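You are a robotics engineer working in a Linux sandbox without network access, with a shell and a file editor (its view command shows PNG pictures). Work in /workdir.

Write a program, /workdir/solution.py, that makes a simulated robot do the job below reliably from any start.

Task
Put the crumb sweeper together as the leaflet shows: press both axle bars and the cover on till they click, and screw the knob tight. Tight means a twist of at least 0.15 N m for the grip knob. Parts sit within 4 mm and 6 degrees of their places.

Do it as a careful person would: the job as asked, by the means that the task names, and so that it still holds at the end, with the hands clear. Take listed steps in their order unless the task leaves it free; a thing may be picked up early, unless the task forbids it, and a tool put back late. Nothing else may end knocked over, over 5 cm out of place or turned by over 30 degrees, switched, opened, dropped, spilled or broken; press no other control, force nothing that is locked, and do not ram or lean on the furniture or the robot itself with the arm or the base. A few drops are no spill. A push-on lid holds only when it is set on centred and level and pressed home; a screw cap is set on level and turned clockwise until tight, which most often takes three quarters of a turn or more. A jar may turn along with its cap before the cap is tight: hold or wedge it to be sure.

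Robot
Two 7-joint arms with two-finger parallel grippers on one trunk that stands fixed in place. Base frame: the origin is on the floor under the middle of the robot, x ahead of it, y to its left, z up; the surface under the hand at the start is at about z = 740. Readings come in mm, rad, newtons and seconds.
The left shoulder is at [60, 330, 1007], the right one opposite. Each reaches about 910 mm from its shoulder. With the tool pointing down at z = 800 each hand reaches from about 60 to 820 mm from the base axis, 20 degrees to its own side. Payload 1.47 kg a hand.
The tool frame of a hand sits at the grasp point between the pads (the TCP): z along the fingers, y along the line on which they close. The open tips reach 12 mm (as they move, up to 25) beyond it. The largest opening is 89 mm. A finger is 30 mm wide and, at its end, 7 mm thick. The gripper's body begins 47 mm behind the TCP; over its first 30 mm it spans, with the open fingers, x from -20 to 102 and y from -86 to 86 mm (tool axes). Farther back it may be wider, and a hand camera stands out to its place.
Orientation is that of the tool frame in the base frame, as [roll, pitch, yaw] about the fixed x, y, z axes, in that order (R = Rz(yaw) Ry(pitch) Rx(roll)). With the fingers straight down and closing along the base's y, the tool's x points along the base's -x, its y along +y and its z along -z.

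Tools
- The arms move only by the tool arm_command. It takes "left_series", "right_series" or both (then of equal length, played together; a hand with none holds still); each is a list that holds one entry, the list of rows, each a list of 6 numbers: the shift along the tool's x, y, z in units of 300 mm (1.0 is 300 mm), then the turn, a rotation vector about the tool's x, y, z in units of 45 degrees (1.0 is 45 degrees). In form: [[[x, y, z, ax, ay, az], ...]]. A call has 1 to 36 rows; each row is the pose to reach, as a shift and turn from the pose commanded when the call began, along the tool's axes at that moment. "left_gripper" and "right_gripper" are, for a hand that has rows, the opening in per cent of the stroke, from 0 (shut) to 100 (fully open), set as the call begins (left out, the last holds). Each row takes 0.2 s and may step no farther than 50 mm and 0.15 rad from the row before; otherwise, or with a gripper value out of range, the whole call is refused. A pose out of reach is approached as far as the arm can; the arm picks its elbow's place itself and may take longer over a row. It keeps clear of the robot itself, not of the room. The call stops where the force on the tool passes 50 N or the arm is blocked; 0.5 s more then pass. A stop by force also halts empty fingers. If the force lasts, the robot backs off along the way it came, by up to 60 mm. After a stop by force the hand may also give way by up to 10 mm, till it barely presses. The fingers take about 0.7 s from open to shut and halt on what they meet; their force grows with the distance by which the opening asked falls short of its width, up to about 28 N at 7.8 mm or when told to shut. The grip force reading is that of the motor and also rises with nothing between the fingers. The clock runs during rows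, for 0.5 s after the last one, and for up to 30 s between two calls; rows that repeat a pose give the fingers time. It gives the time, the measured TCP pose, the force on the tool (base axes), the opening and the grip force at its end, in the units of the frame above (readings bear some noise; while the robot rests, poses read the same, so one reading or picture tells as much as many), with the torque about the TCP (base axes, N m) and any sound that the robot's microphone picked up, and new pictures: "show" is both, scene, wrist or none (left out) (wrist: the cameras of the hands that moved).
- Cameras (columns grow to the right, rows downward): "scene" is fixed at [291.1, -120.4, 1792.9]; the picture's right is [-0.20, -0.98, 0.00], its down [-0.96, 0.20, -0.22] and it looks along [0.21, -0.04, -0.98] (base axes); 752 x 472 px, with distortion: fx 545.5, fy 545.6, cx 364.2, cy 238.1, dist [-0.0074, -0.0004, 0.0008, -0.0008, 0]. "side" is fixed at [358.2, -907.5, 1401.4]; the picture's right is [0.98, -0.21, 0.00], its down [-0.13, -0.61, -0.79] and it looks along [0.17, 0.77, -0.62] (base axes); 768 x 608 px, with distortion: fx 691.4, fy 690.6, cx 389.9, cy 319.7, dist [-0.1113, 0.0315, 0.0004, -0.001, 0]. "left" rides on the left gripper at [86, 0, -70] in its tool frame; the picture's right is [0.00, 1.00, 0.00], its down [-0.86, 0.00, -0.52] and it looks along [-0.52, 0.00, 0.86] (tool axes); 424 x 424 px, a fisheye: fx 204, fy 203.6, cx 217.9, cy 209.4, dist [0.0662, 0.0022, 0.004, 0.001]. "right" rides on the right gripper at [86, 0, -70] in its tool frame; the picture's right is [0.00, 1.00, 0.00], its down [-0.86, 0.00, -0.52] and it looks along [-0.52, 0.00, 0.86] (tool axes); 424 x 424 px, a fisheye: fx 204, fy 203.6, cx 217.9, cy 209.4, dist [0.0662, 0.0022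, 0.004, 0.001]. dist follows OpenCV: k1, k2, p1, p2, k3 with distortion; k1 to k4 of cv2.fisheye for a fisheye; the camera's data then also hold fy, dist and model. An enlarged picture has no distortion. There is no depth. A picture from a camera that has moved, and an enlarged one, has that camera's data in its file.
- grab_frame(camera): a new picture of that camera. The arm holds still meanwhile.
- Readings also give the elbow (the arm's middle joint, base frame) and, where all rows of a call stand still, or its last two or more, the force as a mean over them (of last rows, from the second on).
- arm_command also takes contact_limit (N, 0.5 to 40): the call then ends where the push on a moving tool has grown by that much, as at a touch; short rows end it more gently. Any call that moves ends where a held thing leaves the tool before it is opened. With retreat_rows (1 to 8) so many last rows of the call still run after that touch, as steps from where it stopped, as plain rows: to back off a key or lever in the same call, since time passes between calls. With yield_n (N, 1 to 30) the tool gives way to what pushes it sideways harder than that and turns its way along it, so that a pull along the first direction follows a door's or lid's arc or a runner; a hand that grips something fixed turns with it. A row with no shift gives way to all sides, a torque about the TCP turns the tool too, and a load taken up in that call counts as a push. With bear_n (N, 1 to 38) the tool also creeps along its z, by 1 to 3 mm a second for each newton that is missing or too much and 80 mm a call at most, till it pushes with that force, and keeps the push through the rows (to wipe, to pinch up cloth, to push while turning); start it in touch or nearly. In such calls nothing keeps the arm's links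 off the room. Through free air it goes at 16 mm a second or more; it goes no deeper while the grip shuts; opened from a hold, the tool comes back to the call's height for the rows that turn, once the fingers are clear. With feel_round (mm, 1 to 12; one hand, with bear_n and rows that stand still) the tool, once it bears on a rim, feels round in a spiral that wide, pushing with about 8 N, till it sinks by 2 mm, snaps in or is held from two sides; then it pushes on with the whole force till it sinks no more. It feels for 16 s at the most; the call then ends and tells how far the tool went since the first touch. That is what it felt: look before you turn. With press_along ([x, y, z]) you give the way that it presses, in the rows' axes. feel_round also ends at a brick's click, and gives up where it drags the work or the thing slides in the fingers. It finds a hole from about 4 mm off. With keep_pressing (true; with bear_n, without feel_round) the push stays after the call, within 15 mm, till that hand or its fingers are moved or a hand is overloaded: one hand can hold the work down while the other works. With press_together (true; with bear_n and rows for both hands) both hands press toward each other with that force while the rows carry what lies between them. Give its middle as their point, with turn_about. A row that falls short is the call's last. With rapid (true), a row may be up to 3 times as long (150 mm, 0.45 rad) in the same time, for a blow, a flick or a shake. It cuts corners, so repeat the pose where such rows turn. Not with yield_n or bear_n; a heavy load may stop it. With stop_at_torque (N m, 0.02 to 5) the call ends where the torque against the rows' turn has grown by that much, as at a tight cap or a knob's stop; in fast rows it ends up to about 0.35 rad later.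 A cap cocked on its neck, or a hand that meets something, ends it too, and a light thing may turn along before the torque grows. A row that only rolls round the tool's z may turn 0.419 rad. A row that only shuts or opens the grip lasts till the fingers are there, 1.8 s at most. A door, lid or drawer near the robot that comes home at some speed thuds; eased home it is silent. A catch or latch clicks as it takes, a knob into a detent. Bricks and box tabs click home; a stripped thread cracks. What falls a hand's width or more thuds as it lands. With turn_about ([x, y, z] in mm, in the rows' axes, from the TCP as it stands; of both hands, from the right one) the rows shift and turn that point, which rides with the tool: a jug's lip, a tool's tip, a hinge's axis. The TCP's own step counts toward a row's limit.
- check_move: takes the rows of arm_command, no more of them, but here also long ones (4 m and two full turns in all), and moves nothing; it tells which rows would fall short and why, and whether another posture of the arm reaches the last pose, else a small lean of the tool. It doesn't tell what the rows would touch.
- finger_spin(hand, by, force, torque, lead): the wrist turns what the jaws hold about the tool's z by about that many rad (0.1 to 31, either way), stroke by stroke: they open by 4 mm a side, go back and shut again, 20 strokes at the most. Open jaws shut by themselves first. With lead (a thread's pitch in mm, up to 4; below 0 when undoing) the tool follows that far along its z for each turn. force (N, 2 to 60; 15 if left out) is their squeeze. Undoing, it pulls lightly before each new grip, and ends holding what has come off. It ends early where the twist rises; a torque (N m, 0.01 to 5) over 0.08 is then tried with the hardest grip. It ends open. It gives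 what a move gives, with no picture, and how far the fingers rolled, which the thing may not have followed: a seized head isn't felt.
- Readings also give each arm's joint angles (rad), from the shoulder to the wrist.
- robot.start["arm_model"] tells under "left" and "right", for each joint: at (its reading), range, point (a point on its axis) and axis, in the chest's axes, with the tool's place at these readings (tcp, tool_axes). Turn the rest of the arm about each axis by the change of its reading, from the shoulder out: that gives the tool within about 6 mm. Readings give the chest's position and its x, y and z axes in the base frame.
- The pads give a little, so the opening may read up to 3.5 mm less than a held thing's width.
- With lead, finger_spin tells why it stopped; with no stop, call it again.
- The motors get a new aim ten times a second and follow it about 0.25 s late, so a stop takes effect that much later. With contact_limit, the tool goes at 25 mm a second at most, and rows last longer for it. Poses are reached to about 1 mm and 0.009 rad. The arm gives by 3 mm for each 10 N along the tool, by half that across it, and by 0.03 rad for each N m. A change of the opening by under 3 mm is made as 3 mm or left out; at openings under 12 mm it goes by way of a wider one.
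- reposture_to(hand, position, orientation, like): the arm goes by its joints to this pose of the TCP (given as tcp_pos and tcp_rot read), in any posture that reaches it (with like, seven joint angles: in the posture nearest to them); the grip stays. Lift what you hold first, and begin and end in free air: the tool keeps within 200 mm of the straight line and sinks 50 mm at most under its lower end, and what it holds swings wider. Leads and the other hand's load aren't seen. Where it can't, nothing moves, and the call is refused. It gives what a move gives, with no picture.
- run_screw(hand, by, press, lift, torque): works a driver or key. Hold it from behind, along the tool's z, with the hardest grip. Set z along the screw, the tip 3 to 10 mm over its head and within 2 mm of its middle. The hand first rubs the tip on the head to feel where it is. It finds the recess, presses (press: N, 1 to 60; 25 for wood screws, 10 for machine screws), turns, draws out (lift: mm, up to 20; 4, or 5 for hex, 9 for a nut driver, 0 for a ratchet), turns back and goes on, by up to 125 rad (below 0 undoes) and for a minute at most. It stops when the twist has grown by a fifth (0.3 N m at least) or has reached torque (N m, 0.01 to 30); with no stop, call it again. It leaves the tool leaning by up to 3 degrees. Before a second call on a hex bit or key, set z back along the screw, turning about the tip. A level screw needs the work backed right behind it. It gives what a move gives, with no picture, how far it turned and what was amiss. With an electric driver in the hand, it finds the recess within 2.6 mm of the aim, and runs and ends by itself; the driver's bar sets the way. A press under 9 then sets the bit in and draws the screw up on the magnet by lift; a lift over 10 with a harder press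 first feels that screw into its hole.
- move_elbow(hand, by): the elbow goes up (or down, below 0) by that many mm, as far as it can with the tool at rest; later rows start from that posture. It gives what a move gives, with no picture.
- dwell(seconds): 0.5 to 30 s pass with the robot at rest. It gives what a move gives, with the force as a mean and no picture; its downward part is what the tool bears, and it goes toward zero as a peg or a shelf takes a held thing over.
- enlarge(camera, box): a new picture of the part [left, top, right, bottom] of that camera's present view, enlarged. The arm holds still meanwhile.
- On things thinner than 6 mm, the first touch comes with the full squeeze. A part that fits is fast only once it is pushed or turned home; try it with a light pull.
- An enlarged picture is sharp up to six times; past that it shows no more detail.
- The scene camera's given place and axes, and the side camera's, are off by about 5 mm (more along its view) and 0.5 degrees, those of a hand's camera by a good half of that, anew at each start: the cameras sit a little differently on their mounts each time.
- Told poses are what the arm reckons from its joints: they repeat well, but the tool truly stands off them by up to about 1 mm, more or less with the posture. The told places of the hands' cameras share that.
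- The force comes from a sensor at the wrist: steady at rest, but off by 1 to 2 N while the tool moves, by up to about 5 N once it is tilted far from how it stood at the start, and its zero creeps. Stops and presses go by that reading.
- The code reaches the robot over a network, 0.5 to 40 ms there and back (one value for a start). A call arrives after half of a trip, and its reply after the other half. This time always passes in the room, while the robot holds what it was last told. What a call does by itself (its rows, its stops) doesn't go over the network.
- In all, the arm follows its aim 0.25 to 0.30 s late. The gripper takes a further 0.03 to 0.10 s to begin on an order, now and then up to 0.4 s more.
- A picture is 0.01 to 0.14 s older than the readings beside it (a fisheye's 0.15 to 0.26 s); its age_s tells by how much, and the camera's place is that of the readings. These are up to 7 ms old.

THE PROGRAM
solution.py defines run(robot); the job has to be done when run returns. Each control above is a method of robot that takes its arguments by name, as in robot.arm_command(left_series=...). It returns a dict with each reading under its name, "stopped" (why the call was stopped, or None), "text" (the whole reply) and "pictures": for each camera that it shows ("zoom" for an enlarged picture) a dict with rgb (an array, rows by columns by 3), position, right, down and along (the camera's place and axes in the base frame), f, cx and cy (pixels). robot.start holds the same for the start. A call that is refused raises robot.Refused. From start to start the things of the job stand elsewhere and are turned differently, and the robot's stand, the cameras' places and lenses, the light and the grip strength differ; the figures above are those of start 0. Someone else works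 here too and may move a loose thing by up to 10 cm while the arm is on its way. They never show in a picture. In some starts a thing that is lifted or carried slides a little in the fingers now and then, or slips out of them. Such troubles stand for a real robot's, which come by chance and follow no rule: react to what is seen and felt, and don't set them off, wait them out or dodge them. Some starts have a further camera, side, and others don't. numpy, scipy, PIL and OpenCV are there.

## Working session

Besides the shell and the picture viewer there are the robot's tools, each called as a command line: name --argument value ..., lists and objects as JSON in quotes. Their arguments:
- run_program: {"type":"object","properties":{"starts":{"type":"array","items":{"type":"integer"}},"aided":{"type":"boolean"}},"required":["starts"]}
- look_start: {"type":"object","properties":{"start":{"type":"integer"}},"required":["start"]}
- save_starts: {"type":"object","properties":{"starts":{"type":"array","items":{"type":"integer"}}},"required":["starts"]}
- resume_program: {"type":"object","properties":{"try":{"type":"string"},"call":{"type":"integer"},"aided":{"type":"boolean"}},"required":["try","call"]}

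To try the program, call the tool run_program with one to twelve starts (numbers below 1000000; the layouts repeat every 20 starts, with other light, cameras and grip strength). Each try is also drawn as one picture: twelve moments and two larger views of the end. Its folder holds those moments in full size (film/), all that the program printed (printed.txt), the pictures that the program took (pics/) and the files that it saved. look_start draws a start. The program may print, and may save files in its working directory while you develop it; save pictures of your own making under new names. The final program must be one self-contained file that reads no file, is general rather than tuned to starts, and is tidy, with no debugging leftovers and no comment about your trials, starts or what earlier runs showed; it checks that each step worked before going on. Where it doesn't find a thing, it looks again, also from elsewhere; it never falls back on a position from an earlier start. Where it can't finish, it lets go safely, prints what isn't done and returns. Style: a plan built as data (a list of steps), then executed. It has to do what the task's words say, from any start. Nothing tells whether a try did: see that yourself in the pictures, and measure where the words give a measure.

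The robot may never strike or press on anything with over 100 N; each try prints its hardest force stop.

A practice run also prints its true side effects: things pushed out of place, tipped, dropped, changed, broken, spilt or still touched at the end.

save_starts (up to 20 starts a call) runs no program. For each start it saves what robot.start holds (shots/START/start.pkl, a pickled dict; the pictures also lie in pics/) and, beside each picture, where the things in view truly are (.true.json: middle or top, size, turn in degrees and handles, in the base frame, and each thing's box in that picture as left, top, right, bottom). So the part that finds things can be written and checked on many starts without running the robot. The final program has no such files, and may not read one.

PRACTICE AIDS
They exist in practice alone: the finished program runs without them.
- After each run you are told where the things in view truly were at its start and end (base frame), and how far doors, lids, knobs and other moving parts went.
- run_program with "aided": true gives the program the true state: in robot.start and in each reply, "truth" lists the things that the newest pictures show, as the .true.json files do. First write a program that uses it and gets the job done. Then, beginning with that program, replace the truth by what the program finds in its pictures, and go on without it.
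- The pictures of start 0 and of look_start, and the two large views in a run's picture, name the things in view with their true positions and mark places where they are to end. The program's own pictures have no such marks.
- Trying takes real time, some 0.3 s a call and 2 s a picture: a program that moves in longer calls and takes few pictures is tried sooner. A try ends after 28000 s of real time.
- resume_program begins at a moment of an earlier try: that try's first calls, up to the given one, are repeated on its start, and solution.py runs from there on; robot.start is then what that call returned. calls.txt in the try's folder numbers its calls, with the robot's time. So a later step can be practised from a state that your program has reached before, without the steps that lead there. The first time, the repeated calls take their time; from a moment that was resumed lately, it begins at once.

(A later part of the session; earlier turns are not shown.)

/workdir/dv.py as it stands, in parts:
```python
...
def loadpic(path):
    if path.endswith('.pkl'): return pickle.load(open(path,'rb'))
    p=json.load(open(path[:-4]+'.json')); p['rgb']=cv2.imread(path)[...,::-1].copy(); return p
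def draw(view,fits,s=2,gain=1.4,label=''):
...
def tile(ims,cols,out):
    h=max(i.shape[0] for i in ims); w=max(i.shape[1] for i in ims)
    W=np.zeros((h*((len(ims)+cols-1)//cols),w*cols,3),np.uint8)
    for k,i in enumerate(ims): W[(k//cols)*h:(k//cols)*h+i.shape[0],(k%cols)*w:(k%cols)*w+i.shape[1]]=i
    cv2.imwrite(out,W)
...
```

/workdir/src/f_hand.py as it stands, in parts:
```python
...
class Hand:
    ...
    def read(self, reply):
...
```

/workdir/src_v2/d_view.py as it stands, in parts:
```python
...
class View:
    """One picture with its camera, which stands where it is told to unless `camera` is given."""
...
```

```bash
cd /workdir; cat src/h_skills.py
```

```text
# ---------------------------------------------------------------- taking a part up

def grasp_pose(hand, kind, P, lean=0.0):
    """The tool's pose for gripping a part at P, with the wrist leaning toward the shoulder."""
    tips = P @ kind.tips
    away = unit((tips[:3, 3] - SHOULDERS[hand.side]) * (1, 1, 0))
    T = pose(tips[:3, 3], lean * np.cross(away, EZ)) @ pose(-tips[:3, 3]) @ P @ inverse(kind.grip())
    corners = np.array([(x, s * (kind.width / 2 + 14), tip_reach(kind.width)) for x in (-13, 13) for s in SIDES])
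    return raised(T, max(0, hand.table_z + 2 - carry(T, corners)[:, 2].min()))


def seat_poses(bench, kind, seat):
    return [bench.chassis @ seat @ turn for turn in kind.turns()]


def seat_strain(bench, hand, kind, seat):
    if seat is None:
        return math.inf
    return min(bench.strain(hand, P @ inverse(kind.grip())) for P in seat_poses(bench, kind, seat))


def choose_grasp(bench, things, seat):
    """The easiest grasp; it is `direct` if the same hand can go on to the seat with it."""
    options = []
    for thing, hand, lean in itertools.product(things, bench.hands, (0, 0.15, 0.3, 0.45)):
        onward = math.inf if lean else seat_strain(bench, hand, thing.kind, seat)
        for turn in thing.kind.turns():
            P = thing.pose @ turn
            cost = bench.strain(hand, grasp_pose(hand, thing.kind, P, lean)) + min(onward, 300) + 400 * lean
            options.append((cost + 40 * (hand is not bench.active), hand, thing, P, lean, onward < math.inf))
    cost, *grasp = min(options, key=lambda option: option[0])
    if cost == math.inf:
        bench.loose = []
        raise Setback(f"the {things[0].kind.name} is out of reach")
    return grasp


def sight(bench, hand, kind, P, span):
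    """Measure a part that should lie near P; it is looked for all round if it is not there."""
    view = hand.look(calibrate=True)
    P = flat(*P[:2, 3], hand.table_z + kind.rest, yaw_of(P))
    others = bench.bodies_near(P)
    rough = search(view, kind.solids, P, (span, span, 0, 0, 0, span / 120 if kind.period else 0), others)
    fit = refine(view, kind.solids, rough, LEVEL, others)
    if fit.support > (0.4 if norm((fit.pose - P)[:2, 3]) < 1.5 else 0.6):
        return levelled(fit.pose)
    bench.spot(PlanView(view), [CHASSIS if kind is bench.sweeper else kind])
    raise Setback(f"the {kind.name} is not where it was")


def check_hold(hand):
    """A part that slips is either gone or hangs lower, by a piece of another width."""
    kind, grip, width, origin = hand.held
    if abs(hand.opening - width) > 3:
        hand.held = Held(kind, pose(15 * EZ) @ grip, hand.opening, origin) if hand.opening > 2 else None
        raise Setback(f"the {kind.name} has slipped")


def measure_held(bench, hand, view):
    """See how far the held part has sunk, or a bar has swung, in the fingers; returns it as a body."""
    kind, others, T = hand.held.kind, bench.bodies_near(hand.pose), hand.pose @ hand.held.grip
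    swing, spin = 0.12 * (kind is BAR), 0.03 if kind is COVER else 0.003
    rough = search(view, kind.solids, raised(T, -3), (0, 0, 4, 0, swing, 0), others)
    fit = refine(view, kind.solids, rough, np.array([0.15, 0.15, 2, 0.001, 0.001 + swing / 4, spin]), others)
    if fit.support > 0.4:
        hand.held = hand.held._replace(grip=inverse(hand.pose) @ fit.pose)
    return kind.solids, hand.pose @ hand.held.grip


def approach(bench, hand, T, opening):
    bench.use(hand)
    if hand.travel(T, TRAVEL_HEIGHT, opening):
        raise Setback("the arm was stopped on its way")


def narrow_enough(bench, kind, T):
    """The opening with which the fingers go round a part, but not onto its neighbours."""
    tips = np.array([(x, s * (kind.width / 2 + 16), 25) for x in (-16, 0, 16) for s in SIDES])
    return kind.width + (18 if bench.clearance(carry(T, tips)) > 5 and kind.width < 60 else 8)


def grasp(hand, kind, P, T):
    """From over a part at P, go down to the tool pose T, grip and lift it."""
    opening = hand.opening
    if hand.lower(hand.aim[2, 3] - T[2, 3], step=4) and hand.pose[2, 3] > T[2, 3] + 3:
        raise Setback(f"the fingers met something at the {kind.name}")
    hand.grip(0)
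    if abs(hand.opening - kind.width) > 4:
        hand.grip(opening)
        raise Setback(f"the fingers have missed the {kind.name}")
    hand.held = Held(kind, squared(kind, inverse(hand.pose) @ P), hand.opening, P)
    hand.go(raised(hand.aim, 20), step=10)
    check_hold(hand)


def pick(bench, hand, kind, P, lean=0.0):
    approach(bench, hand, raised(grasp_pose(hand, kind, P, lean), 50), min(kind.width + 18, 80))
    P = sight(bench, hand, kind, P, 24)
    T, above = grasp_pose(hand, kind, P, lean), kind.high[2] - kind.tips[2, 3] + 8
    hand.go(raised(T, above), narrow_enough(bench, kind, T))
    P = sight(bench, hand, kind, P, 6)
    T = grasp_pose(hand, kind, P, lean)
    hand.go(raised(T, above - 4), rest=0)
    grasp(hand, kind, P, T)


def squared(kind, grip):
    """The pose in the hand once the flat pads have centred and squared the part."""
    tips = grip @ kind.tips
    pitch = math.atan2(-tips[2, 0], tips[0, 0])
    spin = yaw_of(tips) if kind is COVER else 0
    return pose((tips[0, 3], 0, tips[2, 3]), (0, pitch, 0)) @ flat(0, 0, 0, spin) @ FINGERS_DOWN @ inverse(kind.tips)


def convey(hand, T):
    """Carry the held part, low over the others, to the tool pose T."""
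    kind, P = hand.held.kind, hand.pose @ hand.held.grip
    underside = min(carry(P, solid.corners)[:, 2].min() for solid in kind.solids)
    stopped = hand.travel(T, TABLE_Z + 52 + hand.pose[2, 3] - underside)
    check_hold(hand)
    if stopped:
        raise Setback("the arm was stopped on its way")


def release(hand, lift=0.0):
    if lift or hand.force[2] > 2:
        hand.rise(lift)
    hand.grip(max(14, hand.opening + 6))
    hand.held = None
    hand.rise(35)


def set_down(hand, P):
    """Put the held part down by touch at P."""
    convey(hand, raised(P @ inverse(hand.held.grip), 25))
    hand.lower(50)
    check_hold(hand)
    release(hand)


def set_aside(bench, hand, next_grasp=lambda P: 0):
    """Put the held part down on a bare piece of table, else where it came from; returns it."""
    kind, grip, _, P = hand.held
    if bench.chassis is not None:
        P = bench.free_spot(kind, lambda P: bench.strain(hand, P @ inverse(grip)) + next_grasp(P))
    set_down(hand, P)
    return Thing(kind, P)


def fetch(bench, kind, seat):
    """Get a part of this kind into a hand that can take it to its seat."""
    for _ in range(3):
        if bench.missing(CHASSIS) or bench.missing(kind) and not recover(bench, kind):
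            bench.survey([CHASSIS, kind])
        things = [thing for thing in bench.loose if thing.kind is kind]
        if bench.chassis is None or not things:
            raise Setback(f"the {kind.name if things == [] else CHASSIS.name} is not to be seen")
        hand, thing, P, lean, direct = choose_grasp(bench, things, seat)
        bench.forget(thing)
        pick(bench, hand, kind, P, lean)
        if direct:
            return hand
        taker = min(bench.hands, key=lambda other: seat_strain(bench, other, kind, seat))
        bench.loose.append(set_aside(bench, hand, lambda P: min(
            bench.strain(taker, grasp_pose(taker, kind, P @ turn)) for turn in kind.turns())))
    raise Setback(f"no hand gets the {kind.name} to its place")


# ---------------------------------------------------------------- putting a part in its place

BETWEEN_RAILS = (AXLE, ROLLER, COMB, PAN)
NUDGES = [(0, 0), (0, 1), (0, -1), (1, 0), (-1, 0), (0, 0)]


def measure_sweeper(bench, hand, view, others, span):
    """Correct the sweeper's pose from a picture; only the parts that have no play are measured."""
    firm, rest = list(CHASSIS.solids), list(others)
    for kind, seat in bench.fitted:
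        if kind in (BAR, COVER):
            firm += [solid.moved(seat) for solid in kind.solids]
        else:
            rest.append((kind.solids, bench.chassis @ seat))
    T = flat(*bench.chassis[:2, 3], hand.table_z, yaw_of(bench.chassis))
    T = search(view, bench.sweeper.solids, T, (span, span, 0, 0, 0, span / 200), others)
    rest = [(solids, T @ inverse(bench.chassis) @ U) for solids, U in rest[len(others):]] + list(others)
    fit = refine(view, firm, T, np.array([3, 3, 0.3, 0.002, 0.002, 0.05]), rest)
    if fit.support < 0.5:
        return False
    bench.chassis = fit.pose
    hand.table_z += 0.4 * (fit.pose[2, 3] - hand.table_z)
    return True


def put_in(bench, step):
    """Fetch a part and lower it into its seat by touch; returns the hand, which still holds it."""
    hand = fetch(bench, step.kind, step.seat)
    seat = step.seat @ min(step.kind.turns(), key=lambda turn: bench.strain(
        hand, bench.chassis @ step.seat @ turn @ inverse(hand.held.grip)))
    shift = np.zeros(3)

    def goal(height):
        return raised(levelled(bench.chassis @ seat @ pose(shift)), height) @ inverse(hand.held.grip)

    def measure(span):
        check_hold(hand)
        view = hand.look()
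        return measure_sweeper(bench, hand, view, [measure_held(bench, hand, view)], span)

    convey(hand, pose(bench.chassis[:3, :3] @ step.peek(seat)) @ goal(42))
    if not measure(24):
        bench.chassis = None
        raise Setback("the sweeper is not where it was")
    hand.go(goal(42), rest=0)
    for nudge in NUDGES:
        hand.go(goal(step.entry), step=12)
        measure(3)
        hand.settle(goal(step.entry))
        hand.lower(step.entry + 3)
        contact = hand.bear(5)
        check_hold(hand)
        part = hand.pose @ hand.held.grip
        height = part[2, 3] - (bench.chassis @ seat)[2, 3]
        if height < step.home:
            return hand
        along = carry(inverse(part), contact)[0]
        if step.kind in BETWEEN_RAILS and abs(along) > 18:
            shift = np.array([shift[0] - np.sign(along), 0, 0])
        else:
            shift = np.array([*nudge, 0])
        hand.rise(max(4, step.entry - height))
    raise Setback(f"the {step.kind.name} does not go into its place")


def lay_in(bench, step):
    hand = put_in(bench, step)
    release(hand, step.slack)
    view, before = hand.look(), bench.sweeper.solids
    bench.build(bench.fitted + [Thing(step.kind, step.seat)])
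    measure_sweeper(bench, hand, view, [], 4)
    solids, P, others = step.kind.solids, bench.chassis @ step.seat, [(before, bench.chassis)]
    fit = refine(view, solids, search(view, solids, P, (2.5, 2, 0, 0, 0, 0), others),
                 np.array([1.5, 1.5, 0.3, 0.005, 0.005, 0.02]), others, prior=P)
    if fit.support < 0.4 or PlanView(view).agreement(solids, fit.pose, others) < 0.2:
        raise Undone(f"the {step.kind.name} did not stay in its place")


# ---------------------------------------------------------------- making parts fast

COVER_SEAT, KNOB_SEAT = flat(0, 0, 15.7), flat(0, 0, 48.2)
HOLD_DOWN, SNUG, TIGHT = 17.0, 0.15, 0.25


def hover(bench, hand, seat, tips, opening):
    """Bring the open hand over a part on the sweeper; returns the tool's pose with the tips at `tips`."""
    def goal():
        turns = [levelled(bench.chassis @ seat @ tips) @ flat(0, 0, tip_reach(opening), yaw) @ FINGERS_DOWN
                 for yaw in (0, math.pi)]
        return min(turns, key=lambda T: abs(wrap(yaw_of(T) - yaw_of(hand.aim))))

    bench.use(hand)
    if norm((goal() - hand.aim)[:2, 3]) > 40:
        hand.travel(raised(goal(), 35), TRAVEL_HEIGHT, opening)
        if not measure_sweeper(bench, hand, hand.look(), [], 24):
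            bench.chassis = None
            raise Setback("the sweeper is not where it was")
    hand.go(raised(goal(), 20), opening, rest=3)
    return goal()


def handy(bench, step):
    """The hand that is to work on a part in its seat."""
    if bench.chassis is None:
        find_chassis(bench, step)
    return min(bench.hands, key=lambda hand: seat_strain(bench, hand, step.kind, step.seat)
               + 1000 * (hand is not bench.active))


def press_home(bench, step):
    """Press on the middle of a bar, or on the cover at both sides of its boss, until it clicks."""
    hand = handy(bench, step)
    tips, opening = {BAR: (flat(0, 0, 10), 0), COVER: (flat(0, 0, 17.4, QUARTER), 44)}[step.kind]
    T = hover(bench, hand, step.seat, tips, opening)
    hand.go(raised(T, 9), step=10)
    hand.lower(14)
    hand.bear(5)
    clicked = False
    if abs(hand.pose[2, 3] - T[2, 3] - 1) < 3.5:
        for force in (14, 22, 30, 38):
            hand.bear(force, rows=6)
            clicked = "snap" in hand.heard
            if clicked:
                break
    hand.rise(35)
    if not clicked:
        raise Undone(f"the {step.kind.name} does not click")


def run_down(hand, angle):
    """Turn the held knob clockwise until its twist begins to rise; tells whether it did.
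    The push keeps the sweeper from turning along."""
    hand.bear(HOLD_DOWN, rows=4)
    return "torque" in str(hand.roll(angle, 0.15, bear_n=HOLD_DOWN, stop_at_torque=SNUG))


def turn_tight(hand, angle):
    """Turn the held knob on in small steps; tells whether it then bears the tightening twist."""
    idle = hand.torque[2]
    hand.bear(HOLD_DOWN, rows=4)
    for _ in range(min(14, int(angle / 0.08))):
        hand.roll(0.08, 0.04, bear_n=HOLD_DOWN)
        if hand.torque[2] - idle > TIGHT:
            return True
    return False


def widest_sweep(bench, hand, T):
    """The turn from which the hand at T can twist clockwise farthest, and how far."""
    pace = 0.2
    turns = wrist_turn(hand.side, T) - np.arange(2.2, -2.3, -pace)
    free = [bench.strain(hand, T @ flat(0, 0, 0, turn)) < math.inf for turn in turns]
    runs = [list(run) for ok, run in itertools.groupby(range(len(turns)), free.__getitem__) if ok]
    if not runs:
        raise Setback("there is no room to turn the knob")
    run = max(runs, key=len)
    return turns[run[0]], pace * (len(run) - 1)


def start_thread(bench, step):
    hand = put_in(bench, step)
    run_down(hand, 0.6)
    release(hand)
    bench.build(bench.fitted + [Thing(KNOB, step.seat)])


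def knob_height(bench, hand):
    """Measure the sweeper and how far the knob stands over its last place; None if it isn't there."""
    view = hand.look()
    if not measure_sweeper(bench, hand, view, [], 6):
        bench.chassis = None
        raise Setback("the sweeper is not where it was")
    P, others = bench.chassis @ KNOB_SEAT, [(COVER.solids, bench.chassis @ COVER_SEAT)]
    rough = search(view, KNOB.solids, raised(P, 4), (0, 0, 7, 0, 0, 0), others)
    fit = refine(view, KNOB.solids, rough, np.array([0.2, 0.2, 5, 0.005, 0.005, 1e-5]), others)
    if fit.support < 0.5:
        raise Undone("the knob is not on its stud")
    return fit.pose[2, 3] - P[2, 3]


def tighten(bench, step):
    hand = handy(bench, step)
    opening, snug = KNOB.width + 12, False
    anchor = hover(bench, hand, step.seat, KNOB.tips, opening)
    for _ in range(24):
        P = raised(levelled(bench.chassis @ step.seat), knob_height(bench, hand))
        T = flat(*(bench.chassis @ step.seat)[:2, 3], P[2, 3], yaw_of(hand.aim)) @ inverse(KNOB.grip())
        back, sweep = widest_sweep(bench, hand, T)
        hand.go(T, opening, step=15, rest=0)
        hand.roll(back, 0.4)
        hand.settle(T @ flat(0, 0, 0, back))
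        hand.grip(0)
        hand.held = Held(KNOB, KNOB.grip(), KNOB.width, P)
        check_hold(hand)
        hand.go(flat(*(anchor - T)[:2, 3], 0) @ hand.aim, step=2, rest=0)
        tight = snug and turn_tight(hand, sweep)
        snug = not snug and run_down(hand, sweep)
        hand.rise(0)
        hand.grip(opening)
        hand.held = None
        if tight:
            hand.rise(20)
            if knob_height(bench, hand) < 2.5:
                return
    raise Setback("the knob does not get tight")


def find_chassis(bench, step):
    bench.survey([CHASSIS])
    if bench.chassis is None:
        raise Setback("the chassis is not to be seen")
```

```bash
cd /workdir; cat src/h_strays.py src/i_plan.py; cat dx.py; cat e5.py; cat dv.py
```

```text
# ---------------------------------------------------------------- a part that has been dropped

def look_round(bench, kind, spot):
    """Look at a patch from both sides; returns the hand, the views and the part's rough pose."""
    turns = [flat(*spot[:2, 3], TABLE_Z + 45, yaw_of(spot)) @ turn @ FINGERS_DOWN for turn in kind.turns()]
    hand, T = min(itertools.product(bench.hands, turns), key=lambda option: bench.strain(*option))
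    if bench.strain(hand, T) == math.inf:
        return None
    views, rays, planes = [], [], []
    for side in SIDES:
        approach(bench, hand, T @ flat(-40, 60 * side, -85), 40)
        views.append(hand.look(calibrate=True))
        if bench.sweeper.gap(bench.chassis, spot[:3, 3]) < 60:
            measure_sweeper(bench, hand, views[-1], [], 20)
        patches = PlanView(views[-1]).patches(kind, bench.bodies_near(spot), 4)
        patch = min(patches, key=lambda patch: norm((patch - spot)[:2, 3]), default=None)
        if patch is None or norm((patch - spot)[:2, 3]) > 60:
            return None
        rays.append(unit(patch[:3, 3] - views[-1].eye))
        planes.append(np.cross(rays[-1], patch[:3, 0]))
    depths = np.linalg.lstsq(np.c_[rays[0], -rays[1]], views[1].eye - views[0].eye, rcond=None)[0]
    middle = np.mean([view.eye + depth * ray for view, depth, ray in zip(views, depths, rays)], 0)
    x, y, z = unit(np.cross(*planes))
    return hand, views, flat(*middle, math.atan2(y, x)) @ pose(turn=(0, -math.asin(z), 0))


def recover(bench, kind):
    return False


# ---------------------------------------------------------------- the plan

# seat: the part's pose in the chassis's axes. entry: how far over it the part is still free.
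# home: how near to it the part must sink. slack: how far it is lifted to free the fingers.
Step = namedtuple("Step", "action kind seat entry home slack peek", defaults=(None, 0, 0, 0, lambda seat: 0 * EZ))


def beside_bar(seat):
    return -0.6 * seat[1, 3] * EY


def behind_cover(seat):
    return -55 * (seat @ COVER.tips)[:3, 0]


PLAN = [
    Step(find_chassis, CHASSIS),
    Step(lay_in, AXLE, flat(77, 0, 9.1, QUARTER), 23, 6, 3),
    Step(lay_in, AXLE, flat(-77, 0, 9.1, QUARTER), 23, 6, 3),
    Step(lay_in, ROLLER, flat(19, 0, 12.3, QUARTER), 23, 5, 2),
    Step(lay_in, ROLLER, flat(-19, 0, 12.3, QUARTER), 23, 5, 2),
    Step(lay_in, COMB, flat(0, 0, 6.4, QUARTER), 17, 4.5, 2),
    Step(lay_in, PAN, flat(49, 0, 3, QUARTER), 27, 3.5, 3),
    Step(lay_in, PAN, flat(-49, 0, 3, QUARTER), 27, 3.5, 3),
    Step(lay_in, BAR, flat(0, 41, 20), 11, 5, peek=beside_bar),
    Step(press_home, BAR, flat(0, 41, 20)),
    Step(lay_in, BAR, flat(0, -41, 20), 11, 5, peek=beside_bar),
    Step(press_home, BAR, flat(0, -41, 20)),
    Step(lay_in, COVER, COVER_SEAT, 19, 3.5, peek=behind_cover),
    Step(press_home, COVER, COVER_SEAT),
    Step(start_thread, KNOB, KNOB_SEAT, 16, 10),
    Step(tighten, KNOB, KNOB_SEAT),
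]
ATTEMPTS = 6


def free_hand(bench):
    """Get the working hand empty and clear of the table."""
    hand = bench.active
    if hand is not None:
        hand.rise(30)
        if hand.held:
            set_aside(bench, hand)


def run(robot):
    placing = [number for number, step in enumerate(PLAN) if step.action in (lay_in, start_thread)]
    bench = Bench(robot, [PLAN[number].kind for number in placing])
    number, setbacks, troubled = 0, [0] * len(PLAN), False
    while number < len(PLAN) and setbacks[number] < ATTEMPTS:
        step = PLAN[number]
        try:
            if troubled:
                free_hand(bench)
            step.action(bench, step)
            number, troubled = number + 1, False
        except (Setback, robot.Refused) as trouble:
            print(f"{step.kind.name}: {trouble}")
            setbacks[number] += 1
            troubled = True
            if isinstance(trouble, Undone):
                bench.build(bench.fitted[:-1])
                number = placing[len(bench.fitted)]
    if number < len(PLAN):
        print("Not done:", ", ".join(f"{step.action.__name__} {step.kind.name}" for step in PLAN[number:]))
    bench.use(None)

import pickle,sys,time
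np.set_printoptions(precision=2,suppress=True,linewidth=190)
_LOG=[None]; _N=[0]; _B=[None]
def log(*a):
    if _LOG[0] is None: _LOG[0]=open('log.txt','w',buffering=1)
    print(*a,file=_LOG[0])
def ps(T): return '[%.2f %.2f %.2f] yaw %.2f tilt %.2f'%(*T[:3,3],math.degrees(yaw_of(T)),math.degrees(math.acos(min(1,abs(T[2,2])))))
def tool(x,y,z,yawdeg,lean=0): return flat(x,y,z,math.radians(yawdeg))@FINGERS_DOWN@pose(turn=(0,math.radians(lean),0))
def _who(d=2):
    f=sys._getframe(d); out=[]
    while f and len(out)<3:
        if f.f_code.co_name not in('play','go','<lambda>','_call','_refine','call'): out.append(f.f_code.co_name)
        f=f.f_back
    return '<'.join(out)
class _Robot:
    def __init__(s,r): s._r=r; s.start=r.start; s.Refused=r.Refused
    def __getattr__(s,name):
        def _call(**k):
            try: R=getattr(s._r,name)(**k)
            except s.Refused as e: log('REFUSED',name,e); raise
            _N[0]+=1
            if name=='grab_frame':
                p=dict(R['pictures'][k['camera']]); b=_B[0]
                for h in (b.hands if b else []):
                    if h.side==k['camera']: p.update(tcp=h.pose,open=h.opening,mount=h.mount,table_z=h.table_z,held=h.held and (h.held.kind.name,h.held.grip))
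                if b: p.update(chassis=b.chassis,fitted=[(t.kind.name,t.pose) for t in b.fitted],loose=[(t.kind.name,t.pose) for t in b.loose],leaflet=b.leaflet)
                pickle.dump(p,open('c%03d.pkl'%_N[0],'wb')); log('#%d pic'%_N[0],k['camera'],_who())
            else:
                side=k.get('hand') or ('left' if 'left_series' in k else 'right')
                extra=[(q[:130],R[q]) for q in R if not q.startswith(('left','right','chest','stops so')) and q not in('stopped','text','time','pictures','truth')]
                T=np.eye(4); T[:3,:3]=Rotation.from_euler('xyz',R[side+'_tcp_rot']).as_matrix(); T[:3,3]=R[side+'_tcp_pos']
                log('#%d %.0fs'%(_N[0],R['time']),_who(),side[0],ps(T),'F',np.array(R[side+'_contact_force']),'T',np.array(R[side+'_torque']),'o',R[side+'_opening'],'q7 %.2f'%R[side+'_joint angles'][6],*[('STOP '+a[11:18]+str(b)[:(0 if 'as much as' in str(b) else 150)] if a.startswith('stopped') else '%s: %s'%(a,b)) for a,b in extra])
            if 'truth' in R and name=='grab_frame': s.truth=R['truth']
            return R
        return _call
_r0=refine
def _refine(view,solids,T,sigma,others=(),prior=None):
    f=_r0(view,solids,T,sigma,others,prior); w=_who(); b=_B[0]; P=f.pose
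    if w.startswith('measure_held'): P=inverse(b.active.held.kind.grip())@inverse(b.active.pose)@P
    if w.startswith(('lay_in','knob_height')): P=inverse(b.chassis)@P
    if not w.startswith('find'): log('      fit',w.split('<')[0],ps(P),'sup %.2f n %d'%(f.support,f.count))
    return f
refine=_refine
_i0=Bench.__init__
def _init(s,*a): _i0(s,*a); _B[0]=s
Bench.__init__=_init
_s0=Bench.survey
def _survey(s,*a):
    _s0(s,*a); log('SURVEY',None if s.chassis is None else ps(s.chassis),[(t.kind.name.split()[-1],*map(int,t.pose[:2,3])) for t in s.loose])
Bench.survey=_survey
_S0=Setback.__init__
def _sb(s,*a): _S0(s,*a); log('SETBACK',*a)
Setback.__init__=_sb
_p0=pick
def pick(bench,hand,kind,P,lean=0):
    log('== PICK',kind.name,hand.side,'lean',lean); return _p0(bench,hand,kind,P,lean)
_b0=Hand.bear
def _bear(s,*a,**k):
    c=_b0(s,*a,**k); b=_B[0]
    if s.held and b.chassis is not None:
        P=s.pose@s.held.grip; log('      BEAR',s.held.kind.name,ps(inverse(b.chassis)@P),'contact',carry(inverse(P),c)[:2])
    return c
Hand.bear=_bear
_a0=PlanView.agreement
def _agree(s,*a):
    r=_a0(s,*a); log('      AGREE %.2f'%r); return r
PlanView.agreement=_agree
_run0=run
def run(robot):
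    t=time.time(); _run0(_Robot(robot)); log('END real %.0f s'%(time.time()-t))

# data collection: tip parts over on the table / drop them on the assembly, then look round
import random
def drop_and_look(robot,bench,step,mode,rnd,tag):
    kind=step.kind
    bench.parts=bench.parts
    things=[t for t in bench.loose if t.kind is kind]
    hand,thing,P,lean,direct=choose_grasp(bench,things,step.seat)
    if lean: return
    bench.forget(thing); pick(bench,hand,kind,P,lean)
    grip=hand.held.grip
    if mode=='tip':
        Q=bench.free_spot(kind,lambda P:bench.strain(hand,P@inverse(grip)))
        T=raised(Q@inverse(grip),45); convey(hand,T)
        s=1 if (T[:3,1]@(T[:3,3]-SHOULDERS[hand.side]))<0 else -1
        c=(T@grip)[:3,3]
        hand.go(pose(c,s*1.05*T[:3,0])@pose(-c)@T)
    else:
        Q=bench.chassis@flat(rnd.uniform(-85,85),rnd.uniform(-50,50),0,0)
        Q=min([Q@flat(0,0,55 if kind is not KNOB else 70,yaw_of(step.seat)+rnd.uniform(-.5,.5))@t for t in kind.turns()],key=lambda U:bench.strain(hand,U@inverse(grip)))
        if bench.strain(hand,Q@inverse(grip))==math.inf: Q=raised(P,40)
        convey(hand,Q@inverse(grip))
    hand.grip(kind.width+25); hand.held=None; hand.rise(40)
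    log('DROPPED',tag,kind.name,mode)
    plan=next(bench.overviews())
    spots=[p for p in plan.patches(kind,[(t.kind.solids,t.pose) for t in bench.things()],10) if abs(p[0,3]-500)<280 and abs(p[1,3]+40)<440]
    log('PATCHES',[ps(p) for p in spots])
    for spot in spots[:2]:
        n=_N[0]; r=look_round(bench,kind,spot)
        if r:
            truth=[t for t in robot.truth if NAME[kind] in t['name']]
            log('ROUGH',ps(r[2]),[(t['centre'],t['yaw'],t['tilt'],t['foot_top_z']) for t in truth])
            pickle.dump(dict(kind=kind.name,mode=mode,rough=r[2],truth=truth,calls=(n,_N[0])),open('s%s.pkl'%tag,'wb')); break
NAME={AXLE:'wheel',ROLLER:'roller',COMB:'comb',PAN:'pan',BAR:'bar',COVER:'cover',KNOB:'knob'}
def run(robot):
    robot=_Robot(robot)
    placing=[s for s in PLAN if s.action in (lay_in,start_thread)]
    bench=Bench(robot,[s.kind for s in placing]); bench.survey([CHASSIS])
    seed=int(abs(bench.chassis[0,3]*1000)); rnd=random.Random(seed)
    k=rnd.choice([0,1,2,3,4,5,6,7])
    try:
        for s in placing[:k]:
            for _ in range(2):
                try: s.action(bench,s); break
                except Setback: free_hand(bench)
    except Exception as e: log('ERR',e)
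    rest=placing[k:]; first=rest[0]; done={first.kind}; todo=[(first,'on')]
    for s in rest[1:]:
        if s.kind not in done:
            done.add(s.kind)
            if s.kind in (COMB,PAN,BAR,KNOB): todo.append((s,'tip'))
            elif s.kind is COVER: last=(s,'on')
    for i,(s,mode) in enumerate(todo+[last]):
        try: drop_and_look(robot,bench,s,mode,rnd,i)
        except (Setback,robot.Refused,ValueError) as e: log('ERR',e); bench.active and free_hand(bench)
    bench.use(None)
# development helpers
import glob,pickle,json,sys,time
for f in sorted(glob.glob('/workdir/src/*.py')):
    exec(compile(open(f).read(),f,'exec'))
np.set_printoptions(precision=2,suppress=True,linewidth=170)
def loadpic(path):
    if path.endswith('.pkl'): return pickle.load(open(path,'rb'))
    p=json.load(open(path[:-4]+'.json')); p['rgb']=cv2.imread(path)[...,::-1].copy(); return p
def draw(view,fits,s=2,gain=1.4,label=''):
    im=cv2.resize(np.clip(view.rgb[...,::-1]*float(gain),0,255).astype(np.uint8),None,fx=s,fy=s,interpolation=cv2.INTER_CUBIC)
    for f in fits:
        if f is None or f.points is None: continue
        px=view.project(carry(f.pose,f.points)); m=((px-f.targets)*f.across).sum(1)
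        for p,e,w in zip(px,m,f.weights):
            col=(0,255,0) if (w>0 and abs(e)<1) else ((0,200,255) if w>0 else (0,0,255))
            cv2.circle(im,tuple(np.round(((p+.5)*s-.5)*16).astype(int)),12,col,-1,cv2.LINE_AA,4)
    cv2.putText(im,label,(4,14),0,0.5,(0,255,255))
    return im
def tile(ims,cols,out):
    h=max(i.shape[0] for i in ims); w=max(i.shape[1] for i in ims)
    W=np.zeros((h*((len(ims)+cols-1)//cols),w*cols,3),np.uint8)
    for k,i in enumerate(ims): W[(k//cols)*h:(k//cols)*h+i.shape[0],(k%cols)*w:(k%cols)*w+i.shape[1]]=i
    cv2.imwrite(out,W)
def ps(T): return '[%.2f %.2f %.2f] yaw %.2f tilt %.2f'%(*T[:3,3],math.degrees(yaw_of(T)),math.degrees(math.acos(min(1,abs(T[2,2])))))

NAMES={'wheel axle':AXLE,'brush roller':ROLLER,'brush comb':COMB,'crumb pan':PAN,'axle bar':BAR,'sweeper cover':COVER,'grip knob':KNOB,'sweeper chassis':CHASSIS}
def truepose(t):
    k=NAMES[t['name']]; return k,flat(*t['centre'][:2],740+k.rest,math.radians(t['yaw']+(90 if k in(AXLE,ROLLER,COMB,PAN) else 0)))
def allthings(s):
    out={}
    for c in ('scene','side','left','right'):
        try: L=json.load(open(f'/workdir/shots/{s}/pics/000_{c}.true.json'))['things']
        except FileNotFoundError: continue
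        for t in L: out[(t['name'],tuple(t['centre']))]=t
    return list(out.values())
```

```bash
cd /workdir; ls runs | tail -30; for d in runs/018_*; do echo == $d; grep -E "DROPPED|PATCHES|ROUGH|ERR|SETBACK" $d/log.txt | cut -c1-260; done
```

```text
016_start110
016_start111
016_start112
016_start113
016_start114
016_start115
016_start116
016_start117
016_start118
016_start119
017_start120
017_start121
017_start122
017_start123
017_start124
017_start125
017_start126
017_start127
017_start128
017_start129
017_start130
017_start136
018_start0
018_start13
018_start15
018_start2
018_start4
018_start5
018_start7
018_start9
== runs/018_start0
SETBACK the wheel axle is not where it was
DROPPED 0 axle bar on
PATCHES ['[457.98 -296.07 750.00] yaw 77.22 tilt 0.00', '[480.87 -192.51 750.00] yaw 77.38 tilt 0.00']
ROUGH [464.19 -294.79 759.19] yaw -100.13 tilt 13.03 [([472.0, -250.0, 767.0], -100.0, 14, [740.0, 793.0]), ([673.0, -215.0, 745.0], -84.0, 0, [740.0, 750.0])]
DROPPED 1 grip knob tip
PATCHES ['[421.42 46.09 750.00] yaw 93.15 tilt 0.00']
ROUGH [424.54 35.10 763.19] yaw -70.10 tilt 86.95 [([424.0, 37.0, 757.0], 69.0, 0, [740.0, 775.0])]
DROPPED 2 cover on
PATCHES ['[488.47 -211.56 750.00] yaw 76.30 tilt 0.00']
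ROUGH [488.11 -211.52 782.30] yaw -104.08 tilt 1.14 [([491.0, -216.0, 790.0], 77.0, 9, [759.0, 821.0])]
== runs/018_start13
SETBACK the brush roller is not where it was
DROPPED 0 brush roller on
PATCHES ['[715.93 -123.77 750.00] yaw 74.51 tilt 0.00']
DROPPED 1 comb tip
PATCHES ['[475.62 124.81 750.00] yaw -174.19 tilt 0.00']
ROUGH [480.82 127.25 753.08] yaw -174.09 tilt 1.26 [([481.0, 127.0, 751.0], 96.0, 0, [740.0, 763.0])]
DROPPED 2 crumb pan tip
PATCHES ['[472.37 152.10 750.00] yaw -172.22 tilt 0.00']
ROUGH [477.08 154.27 756.57] yaw -171.17 tilt 2.41 [([478.0, 154.0, 752.0], 99.0, 0, [740.0, 764.0]), ([672.0, 66.0, 752.0], 143.0, 0, [740.0, 764.0])]
DROPPED 3 axle bar tip
PATCHES ['[769.29 -364.59 750.00] yaw 75.67 tilt 0.00', '[445.11 163.20 750.00] yaw -170.70 tilt 0.00']
ROUGH [414.46 159.46 755.89] yaw -170.70 tilt 0.04 [([454.0, 166.0, 745.0], 9.0, 0, [740.0, 750.0]), ([387.0, 8.0, 745.0], -94.0, 0, [740.0, 750.0])]
DROPPED 4 grip knob tip
PATCHES ['[422.59 -150.88 750.00] yaw -169.68 tilt 0.00', '[729.11 -130.83 750.00] yaw 74.25 tilt 0.00']
ROUGH [427.41 -147.00 762.40] yaw 133.28 tilt 76.80 [([430.0, -149.0, 757.0], 33.0, 0, [740.0, 775.0])]
DROPPED 5 cover on
PATCHES ['[581.96 -81.06 750.00] yaw 116.52 tilt 0.00']
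ROUGH [586.50 -74.22 770.58] yaw 115.23 tilt 11.48 [([590.0, -82.0, 775.0], 115.0, 7, [740.0, 809.0])]
== runs/018_start15
DROPPED 0 brush roller on
PATCHES ['[503.83 -170.00 750.00] yaw 125.07 tilt 0.00']
ROUGH [494.27 -172.87 765.30] yaw 119.68 tilt 15.18 [([658.0, 142.0, 752.0], -18.0, 0, [740.0, 764.0]), ([493.0, -171.0, 764.0], 50.0, 54, [736.0, 792.0])]
DROPPED 1 comb tip
PATCHES ['[361.43 79.21 750.00] yaw 46.66 tilt 0.00']
ROUGH [358.55 79.22 745.27] yaw -133.06 tilt 0.26 [([358.0, 79.0, 744.0], -43.0, 90, [740.0, 748.0])]
DROPPED 2 crumb pan tip
PATCHES ['[430.07 38.91 750.00] yaw -149.53 tilt 0.00']
ROUGH [423.94 36.95 756.93] yaw -150.28 tilt 3.77 [([424.0, 37.0, 752.0], -60.0, 0, [740.0, 764.0]), ([642.0, -88.0, 752.0], -98.0, 0, [740.0, 764.0])]
DROPPED 3 axle bar tip
PATCHES ['[376.58 68.40 750.00] yaw 49.33 tilt 0.00']
ROUGH [371.10 66.32 749.38] yaw -130.71 tilt 0.45 [([372.0, 68.0, 745.0], -131.0, 90, [740.0, 750.0]), ([331.0, -180.0, 745.0], -90.0, 0, [740.0, 750.0])]
DROPPED 4 grip knob tip
PATCHES ['[411.17 65.83 750.00] yaw 64.03 tilt 0.00']
ROUGH [400.02 64.40 754.59] yaw 24.48 tilt 53.26 [([402.0, 64.0, 757.0], 134.0, 0, [740.0, 775.0])]
DROPPED 5 cover on
PATCHES ['[494.46 -128.87 750.00] yaw 79.79 tilt 0.00']
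ROUGH [480.12 -134.33 777.06] yaw 78.81 tilt 0.75 [([481.0, -132.0, 784.0], -101.0, 1, [759.0, 809.0])]
== runs/018_start2
SETBACK the wheel axle is not where it was
SETBACK the wheel axle is not where it was
DROPPED 0 wheel axle on
PATCHES ['[518.81 33.53 750.00] yaw -166.23 tilt 0.00']
ROUGH [515.25 27.85 760.20] yaw -163.57 tilt 15.91 [([615.0, -41.0, 749.0], -54.0, 0, [740.0, 758.0]), ([516.0, 29.0, 758.0], 81.0, 119, [734.0, 783.0])]
DROPPED 1 comb tip
PATCHES ['[558.52 127.64 750.00] yaw 171.01 tilt 0.00']
ROUGH [558.90 122.15 745.88] yaw 170.49 tilt 3.05 [([559.0, 121.0, 744.0], 166.0, 90, [740.0, 748.0])]
DROPPED 2 crumb pan tip
PATCHES ['[463.80 197.01 750.00] yaw -176.25 tilt 0.00']
ROUGH [458.60 192.86 755.49] yaw -176.88 tilt 4.75 [([631.0, 275.0, 752.0], -97.0, 0, [740.0, 764.0]), ([461.0, 192.0, 752.0], -87.0, 0, [740.0, 764.0])]
DROPPED 3 axle bar tip
PATCHES ['[484.06 148.36 750.00] yaw -177.42 tilt 0.00', '[518.81 33.53 750.00] yaw -166.23 tilt 0.00']
ROUGH [480.43 143.50 749.40] yaw -177.74 tilt 0.00 [([483.0, 143.0, 745.0], 2.0, 90, [740.0, 750.0]), ([343.0, 35.0, 745.0], -96.0, 0, [740.0, 750.0])]
DROPPED 4 grip knob tip
PATCHES ['[456.78 312.11 750.00] yaw 64.33 tilt 0.00', '[739.67 -57.10 750.00] yaw 118.58 tilt 0.00']
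ROUGH [454.18 308.11 749.68] yaw -89.70 tilt 86.26 [([455.0, 307.0, 757.0], 128.0, 180, [740.0, 775.0])]
DROPPED 5 cover on
PATCHES ['[506.94 92.88 750.00] yaw 116.61 tilt 0.00', '[740.82 -57.56 750.00] yaw 89.82 tilt 0.00']
ROUGH [499.52 89.85 778.72] yaw 116.09 tilt 3.04 [([498.0, 89.0, 784.0], -63.0, 3, [758.0, 810.0])]
== runs/018_start4
DROPPED 0 axle bar on
PATCHES ['[504.89 -166.03 750.00] yaw 82.79 tilt 0.00', '[517.30 -65.24 750.00] yaw 83.16 tilt 0.00']
ROUGH [495.33 -163.48 760.90] yaw -91.78 tilt 11.74 [([346.0, 13.0, 745.0], 93.0, 0, [740.0, 750.0]), ([498.0, -125.0, 765.0], -92.0, 86, [740.0, 789.0])]
DROPPED 1 grip knob tip
PATCHES ['[466.38 129.40 750.00] yaw -175.85 tilt 0.00']
ROUGH [455.37 124.35 763.78] yaw -153.66 tilt 86.70 [([455.0, 126.0, 757.0], 136.0, 0, [740.0, 775.0])]
DROPPED 2 cover on
PATCHES ['[470.45 -46.52 750.00] yaw 83.93 tilt 0.00']
ROUGH [463.59 -49.17 769.23] yaw -95.30 tilt 2.16 [([455.0, -48.0, 777.0], 84.0, 18, [740.0, 813.0])]
== runs/018_start5
SETBACK the wheel axle is not where it was
DROPPED 0 crumb pan on
PATCHES ['[625.37 -102.88 750.00] yaw 170.02 tilt 0.00']
ROUGH [611.27 -102.91 772.60] yaw 170.64 tilt 32.51 [([662.0, 58.0, 752.0], 103.0, 0, [740.0, 764.0]), ([615.0, -104.0, 767.0], -9.0, 90, [740.0, 795.0])]
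DROPPED 1 axle bar tip
PATCHES ['[394.22 -8.89 750.00] yaw 46.91 tilt 0.00']
ROUGH [387.18 -10.60 748.36] yaw -133.10 tilt 0.09 [([389.0, -9.0, 745.0], -133.0, 90, [740.0, 750.0]), ([499.0, 77.0, 745.0], 102.0, 0, [740.0, 750.0])]
DROPPED 2 grip knob tip
PATCHES ['[418.22 -89.56 750.00] yaw -171.98 tilt 0.00']
ROUGH [412.89 -90.07 753.43] yaw 162.83 tilt 89.73 [([413.0, -90.0, 757.0], 126.0, 180, [740.0, 775.0])]
DROPPED 3 cover on
PATCHES ['[582.30 -195.00 750.00] yaw 56.30 tilt 0.00']
ROUGH [571.00 -182.21 781.03] yaw -119.22 tilt 14.11 [([568.0, -198.0, 786.0], -118.0, 13, [740.0, 831.0])]
== runs/018_start7
DROPPED 0 crumb pan on
PATCHES ['[580.55 40.84 750.00] yaw 82.41 tilt 0.00']
ROUGH [573.58 46.50 775.51] yaw -93.01 tilt 12.99 [([690.0, 283.0, 752.0], -25.0, 0, [740.0, 764.0]), ([574.0, 47.0, 771.0], 2.0, 22, [747.0, 795.0])]
DROPPED 1 axle bar tip
PATCHES ['[543.39 -90.28 750.00] yaw 178.85 tilt 0.00']
ROUGH [540.00 -85.01 750.17] yaw 178.58 tilt 0.29 [([377.0, -17.0, 745.0], -89.0, 0, [740.0, 750.0]), ([541.0, -85.0, 745.0], 179.0, 90, [740.0, 750.0])]
DROPPED 2 grip knob tip
PATCHES ['[463.11 -131.13 750.00] yaw 128.12 tilt 0.00']
ROUGH [458.82 -123.36 767.41] yaw -145.88 tilt 84.62 [([458.0, -124.0, 757.0], 97.0, 0, [740.0, 775.0])]
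DROPPED 3 cover on
PATCHES ['[427.36 -5.21 750.00] yaw 153.79 tilt 0.00', '[776.98 4.71 750.00] yaw 89.45 tilt 0.00']
ROUGH [433.65 -4.48 775.00] yaw 152.66 tilt 12.81 [([420.0, 1.0, 778.0], 153.0, 9, [740.0, 817.0])]
== runs/018_start9
DROPPED 0 comb on
PATCHES ['[512.87 -3.50 750.00] yaw 146.66 tilt 0.00']
ROUGH [501.91 -4.56 760.03] yaw 152.62 tilt 20.69 [([505.0, -6.0, 758.0], -7.0, 96, [739.0, 776.0])]
DROPPED 1 crumb pan tip
PATCHES ['[436.30 91.83 750.00] yaw 136.93 tilt 0.00']
ROUGH [429.31 90.84 757.57] yaw 136.15 tilt 4.00 [([583.0, 293.0, 752.0], -59.0, 0, [740.0, 764.0]), ([430.0, 90.0, 752.0], -134.0, 0, [740.0, 764.0])]
DROPPED 2 axle bar tip
PATCHES ['[518.56 54.40 750.00] yaw 135.89 tilt 0.00']
ROUGH [511.89 54.04 747.99] yaw 135.41 tilt 0.32 [([513.0, 53.0, 745.0], -44.0, 90, [740.0, 750.0]), ([278.0, -13.0, 745.0], 93.0, 0, [740.0, 750.0])]
DROPPED 3 grip knob tip
PATCHES ['[498.61 108.23 750.00] yaw -156.11 tilt 0.00', '[769.47 -112.77 750.00] yaw 140.29 tilt 0.00']
ROUGH [485.79 102.44 763.03] yaw 85.42 tilt 79.36 [([487.0, 103.0, 763.0], -66.0, 96, [739.0, 788.0])]
DROPPED 4 cover on
PATCHES ['[467.58 -63.77 750.00] yaw 48.37 tilt 0.00', '[771.49 -112.45 750.00] yaw 97.33 tilt 0.00']
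ROUGH [453.78 -65.94 774.82] yaw 46.22 tilt 7.95 [([455.0, -64.0, 780.0], 47.0, 4, [751.0, 809.0])]
```

```bash
cd /workdir; cat m26.py; cat m11.py; cat sm.py
```

```text
import os; os.environ['OMP_NUM_THREADS']='1'; os.environ['OPENBLAS_NUM_THREADS']='1'
exec(open('dv.py').read())
cv2.setNumThreads(1)
import re
from multiprocessing import Pool
KN={k.name:k for k in NAMES.values()}
def blocks():
    for d in sorted(glob.glob('runs/01[467]_*')):
        if '116' in d: continue
        L=open(d+'/log.txt').read().split('\n'); B=[]
        for l in L:
            if l.startswith('== PICK'): B.append([])
            if ' pic ' in l: last=int(l.split()[0][1:])
            if 'fit measure_held' in l and last not in B[-1]: B[-1].append(last)
        for b in B:
            if b: yield d,b
def bodies(p):
    out=[(KN[n].solids,T) for n,T in p['loose'] if np.linalg.norm((T-p['tcp'])[:2,3])<200]
    if p['chassis'] is not None: out+=[(CHASSIS.solids,p['chassis'])]+[(KN[n].solids,p['chassis']@T) for n,T in p['fitted']]
    return out
def track(kind,view,T,others):
    spin=0.03 if kind is COVER else 0.003
    swing=0.12 if kind is BAR else 0
    sigma=np.r_[0.15,0.15,2,0.001,0.001+swing/4,spin]
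    firm=refine(view,kind.solids,T,np.r_[0.15,0.15,0.05,0.001,0.001,spin],others)
    rough=search(view,kind.solids,raised(T,-3),(0,0,4,0,swing,0),others)
    slid=refine(view,kind.solids,rough,sigma,others)
    return firm,slid
def work(a):
    d,ns=a; out=[]
    for i,n in enumerate(ns[:3]):
        p=loadpic(f'{d}/c{n:03d}.pkl'); kind=KN[p['held'][0]]
        if i==0: g0=p['held'][1]
        v=View(p,p['tcp']@p['mount'],[(finger_solids(p['open'],'unknown'),p['tcp'])]); v.hand=p['tcp']
        T=p['tcp']@g0
        firm,slid=track(kind,v,T,bodies(p))
        D=inverse(T)@slid.pose; t=np.degrees(turn_of(D))
        out.append((D[0,3],D[2,3],t[0] if kind is COVER else t[1],firm.support,slid.support))
    return d,ns[0],kind.name,out
if __name__=='__main__':
    with Pool(int(os.cpu_count())) as P: R=P.map(work,list(blocks()))
    pickle.dump(R,open('v/held.pkl','wb'))
    for name in KN:
        A=np.array([o for d,n,k,out in R if k==name for o in out])
        if len(A): print(name,len(A),'median',np.median(A,0),'p5',np.percentile(A,5,0),'p95',np.percentile(A,95,0))
    for d,n,k,out in R:
        if any(abs(o[1])>1.8 or abs(o[2])>2 for o in out): print(d[5:],n,k,' | '.join('x%.1f z%.1f t%.1f s%.2f/%.2f'%o for o in out))
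exec(open('dv.py').read())
ims=[]
for n in sys.argv[2:]:
    p=loadpic(f'runs/{sys.argv[1]}/{n}.pkl'); ims.append(draw(View(p),[],1.2,1.5,n))
tile(ims,4,'v/a.png')
import sys,re,glob
for d in sorted(glob.glob('runs/%s_*'%sys.argv[1])):
    L=open(d+'/log.txt').read().split('\n')
    bears=[l for l in L if 'BEAR' in l and 'knob' not in l]
    picks=[l[8:] for l in L if l.startswith('== PICK')]
    tq=[re.search(r' T \[(.*?)\]',l).group(1).split()[-1] for l in L if 'roll<turn_tight' in l]
    kh=[l.split()[4].rstrip(']') if l.split()[2]!='[' else l.split()[5].rstrip(']') for l in L if 'fit knob_height' in l]
    print(d[5:],'picks',len(picks),'lean',[p for p in picks if not p.endswith('lean 0')],'bears',len(bears),'strokes',len(kh)-1,'knob z',kh[-1:],'tq',tq,L[-2][:20])
    for i,l in enumerate(L):
        if 'SETBACK' in l or 'REFUSED' in l: print('    ',i+1,l[:100])
        elif ('left the tool' in l and 'press_home' not in l) or 'passed its limit' in l or 'blocked' in l or 'thud' in l or 'crack' in l: print('    ',i+1,l[:90],'...',l[l.find('q7'):][:120])
```

```bash
cd /workdir; cat > m27.py <<'EOF'
exec(open('dv.py').read())
ims=[]
for f in sorted(glob.glob('runs/018_*/s*.pkl')):
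    s=pickle.load(open(f,'rb')); d=f.rsplit('/',1)[0]
    if s['mode']!=sys.argv[1] or (len(sys.argv)>2 and (s['kind']=='cover')!=(sys.argv[2]=='c')): continue
    cs=[n for n in range(s['calls'][0],s['calls'][1]+1) if glob.glob(f'{d}/c{n:03d}.pkl')]
    for n in cs[:2]:
        p=loadpic(f'{d}/c{n:03d}.pkl'); ims.append(draw(View(p),[],1.1,1.5,f"{d[9:]} {s['kind']} {n}"))
print(len(ims)); tile(ims[:16],4,'v/a.png')
EOF
python3 m27.py on n; python3 - <<'EOF'
import pickle
s=pickle.load(open('/workdir/runs/018_start2/s0.pkl','rb')); print(s['truth'])
EOF
```

```text
14
[{'name': 'wheel axle', 'centre': [615.0, -41.0, 749.0], 'size': [18.0, 90.0, 18.0], 'yaw': -54.0, 'tilt': 0, 'foot_top_z': [740.0, 758.0]}, {'name': 'wheel axle', 'centre': [516.0, 29.0, 758.0], 'size': [18.0, 90.0, 18.0], 'yaw': 81.0, 'tilt': 119, 'foot_top_z': [734.0, 783.0]}]
```

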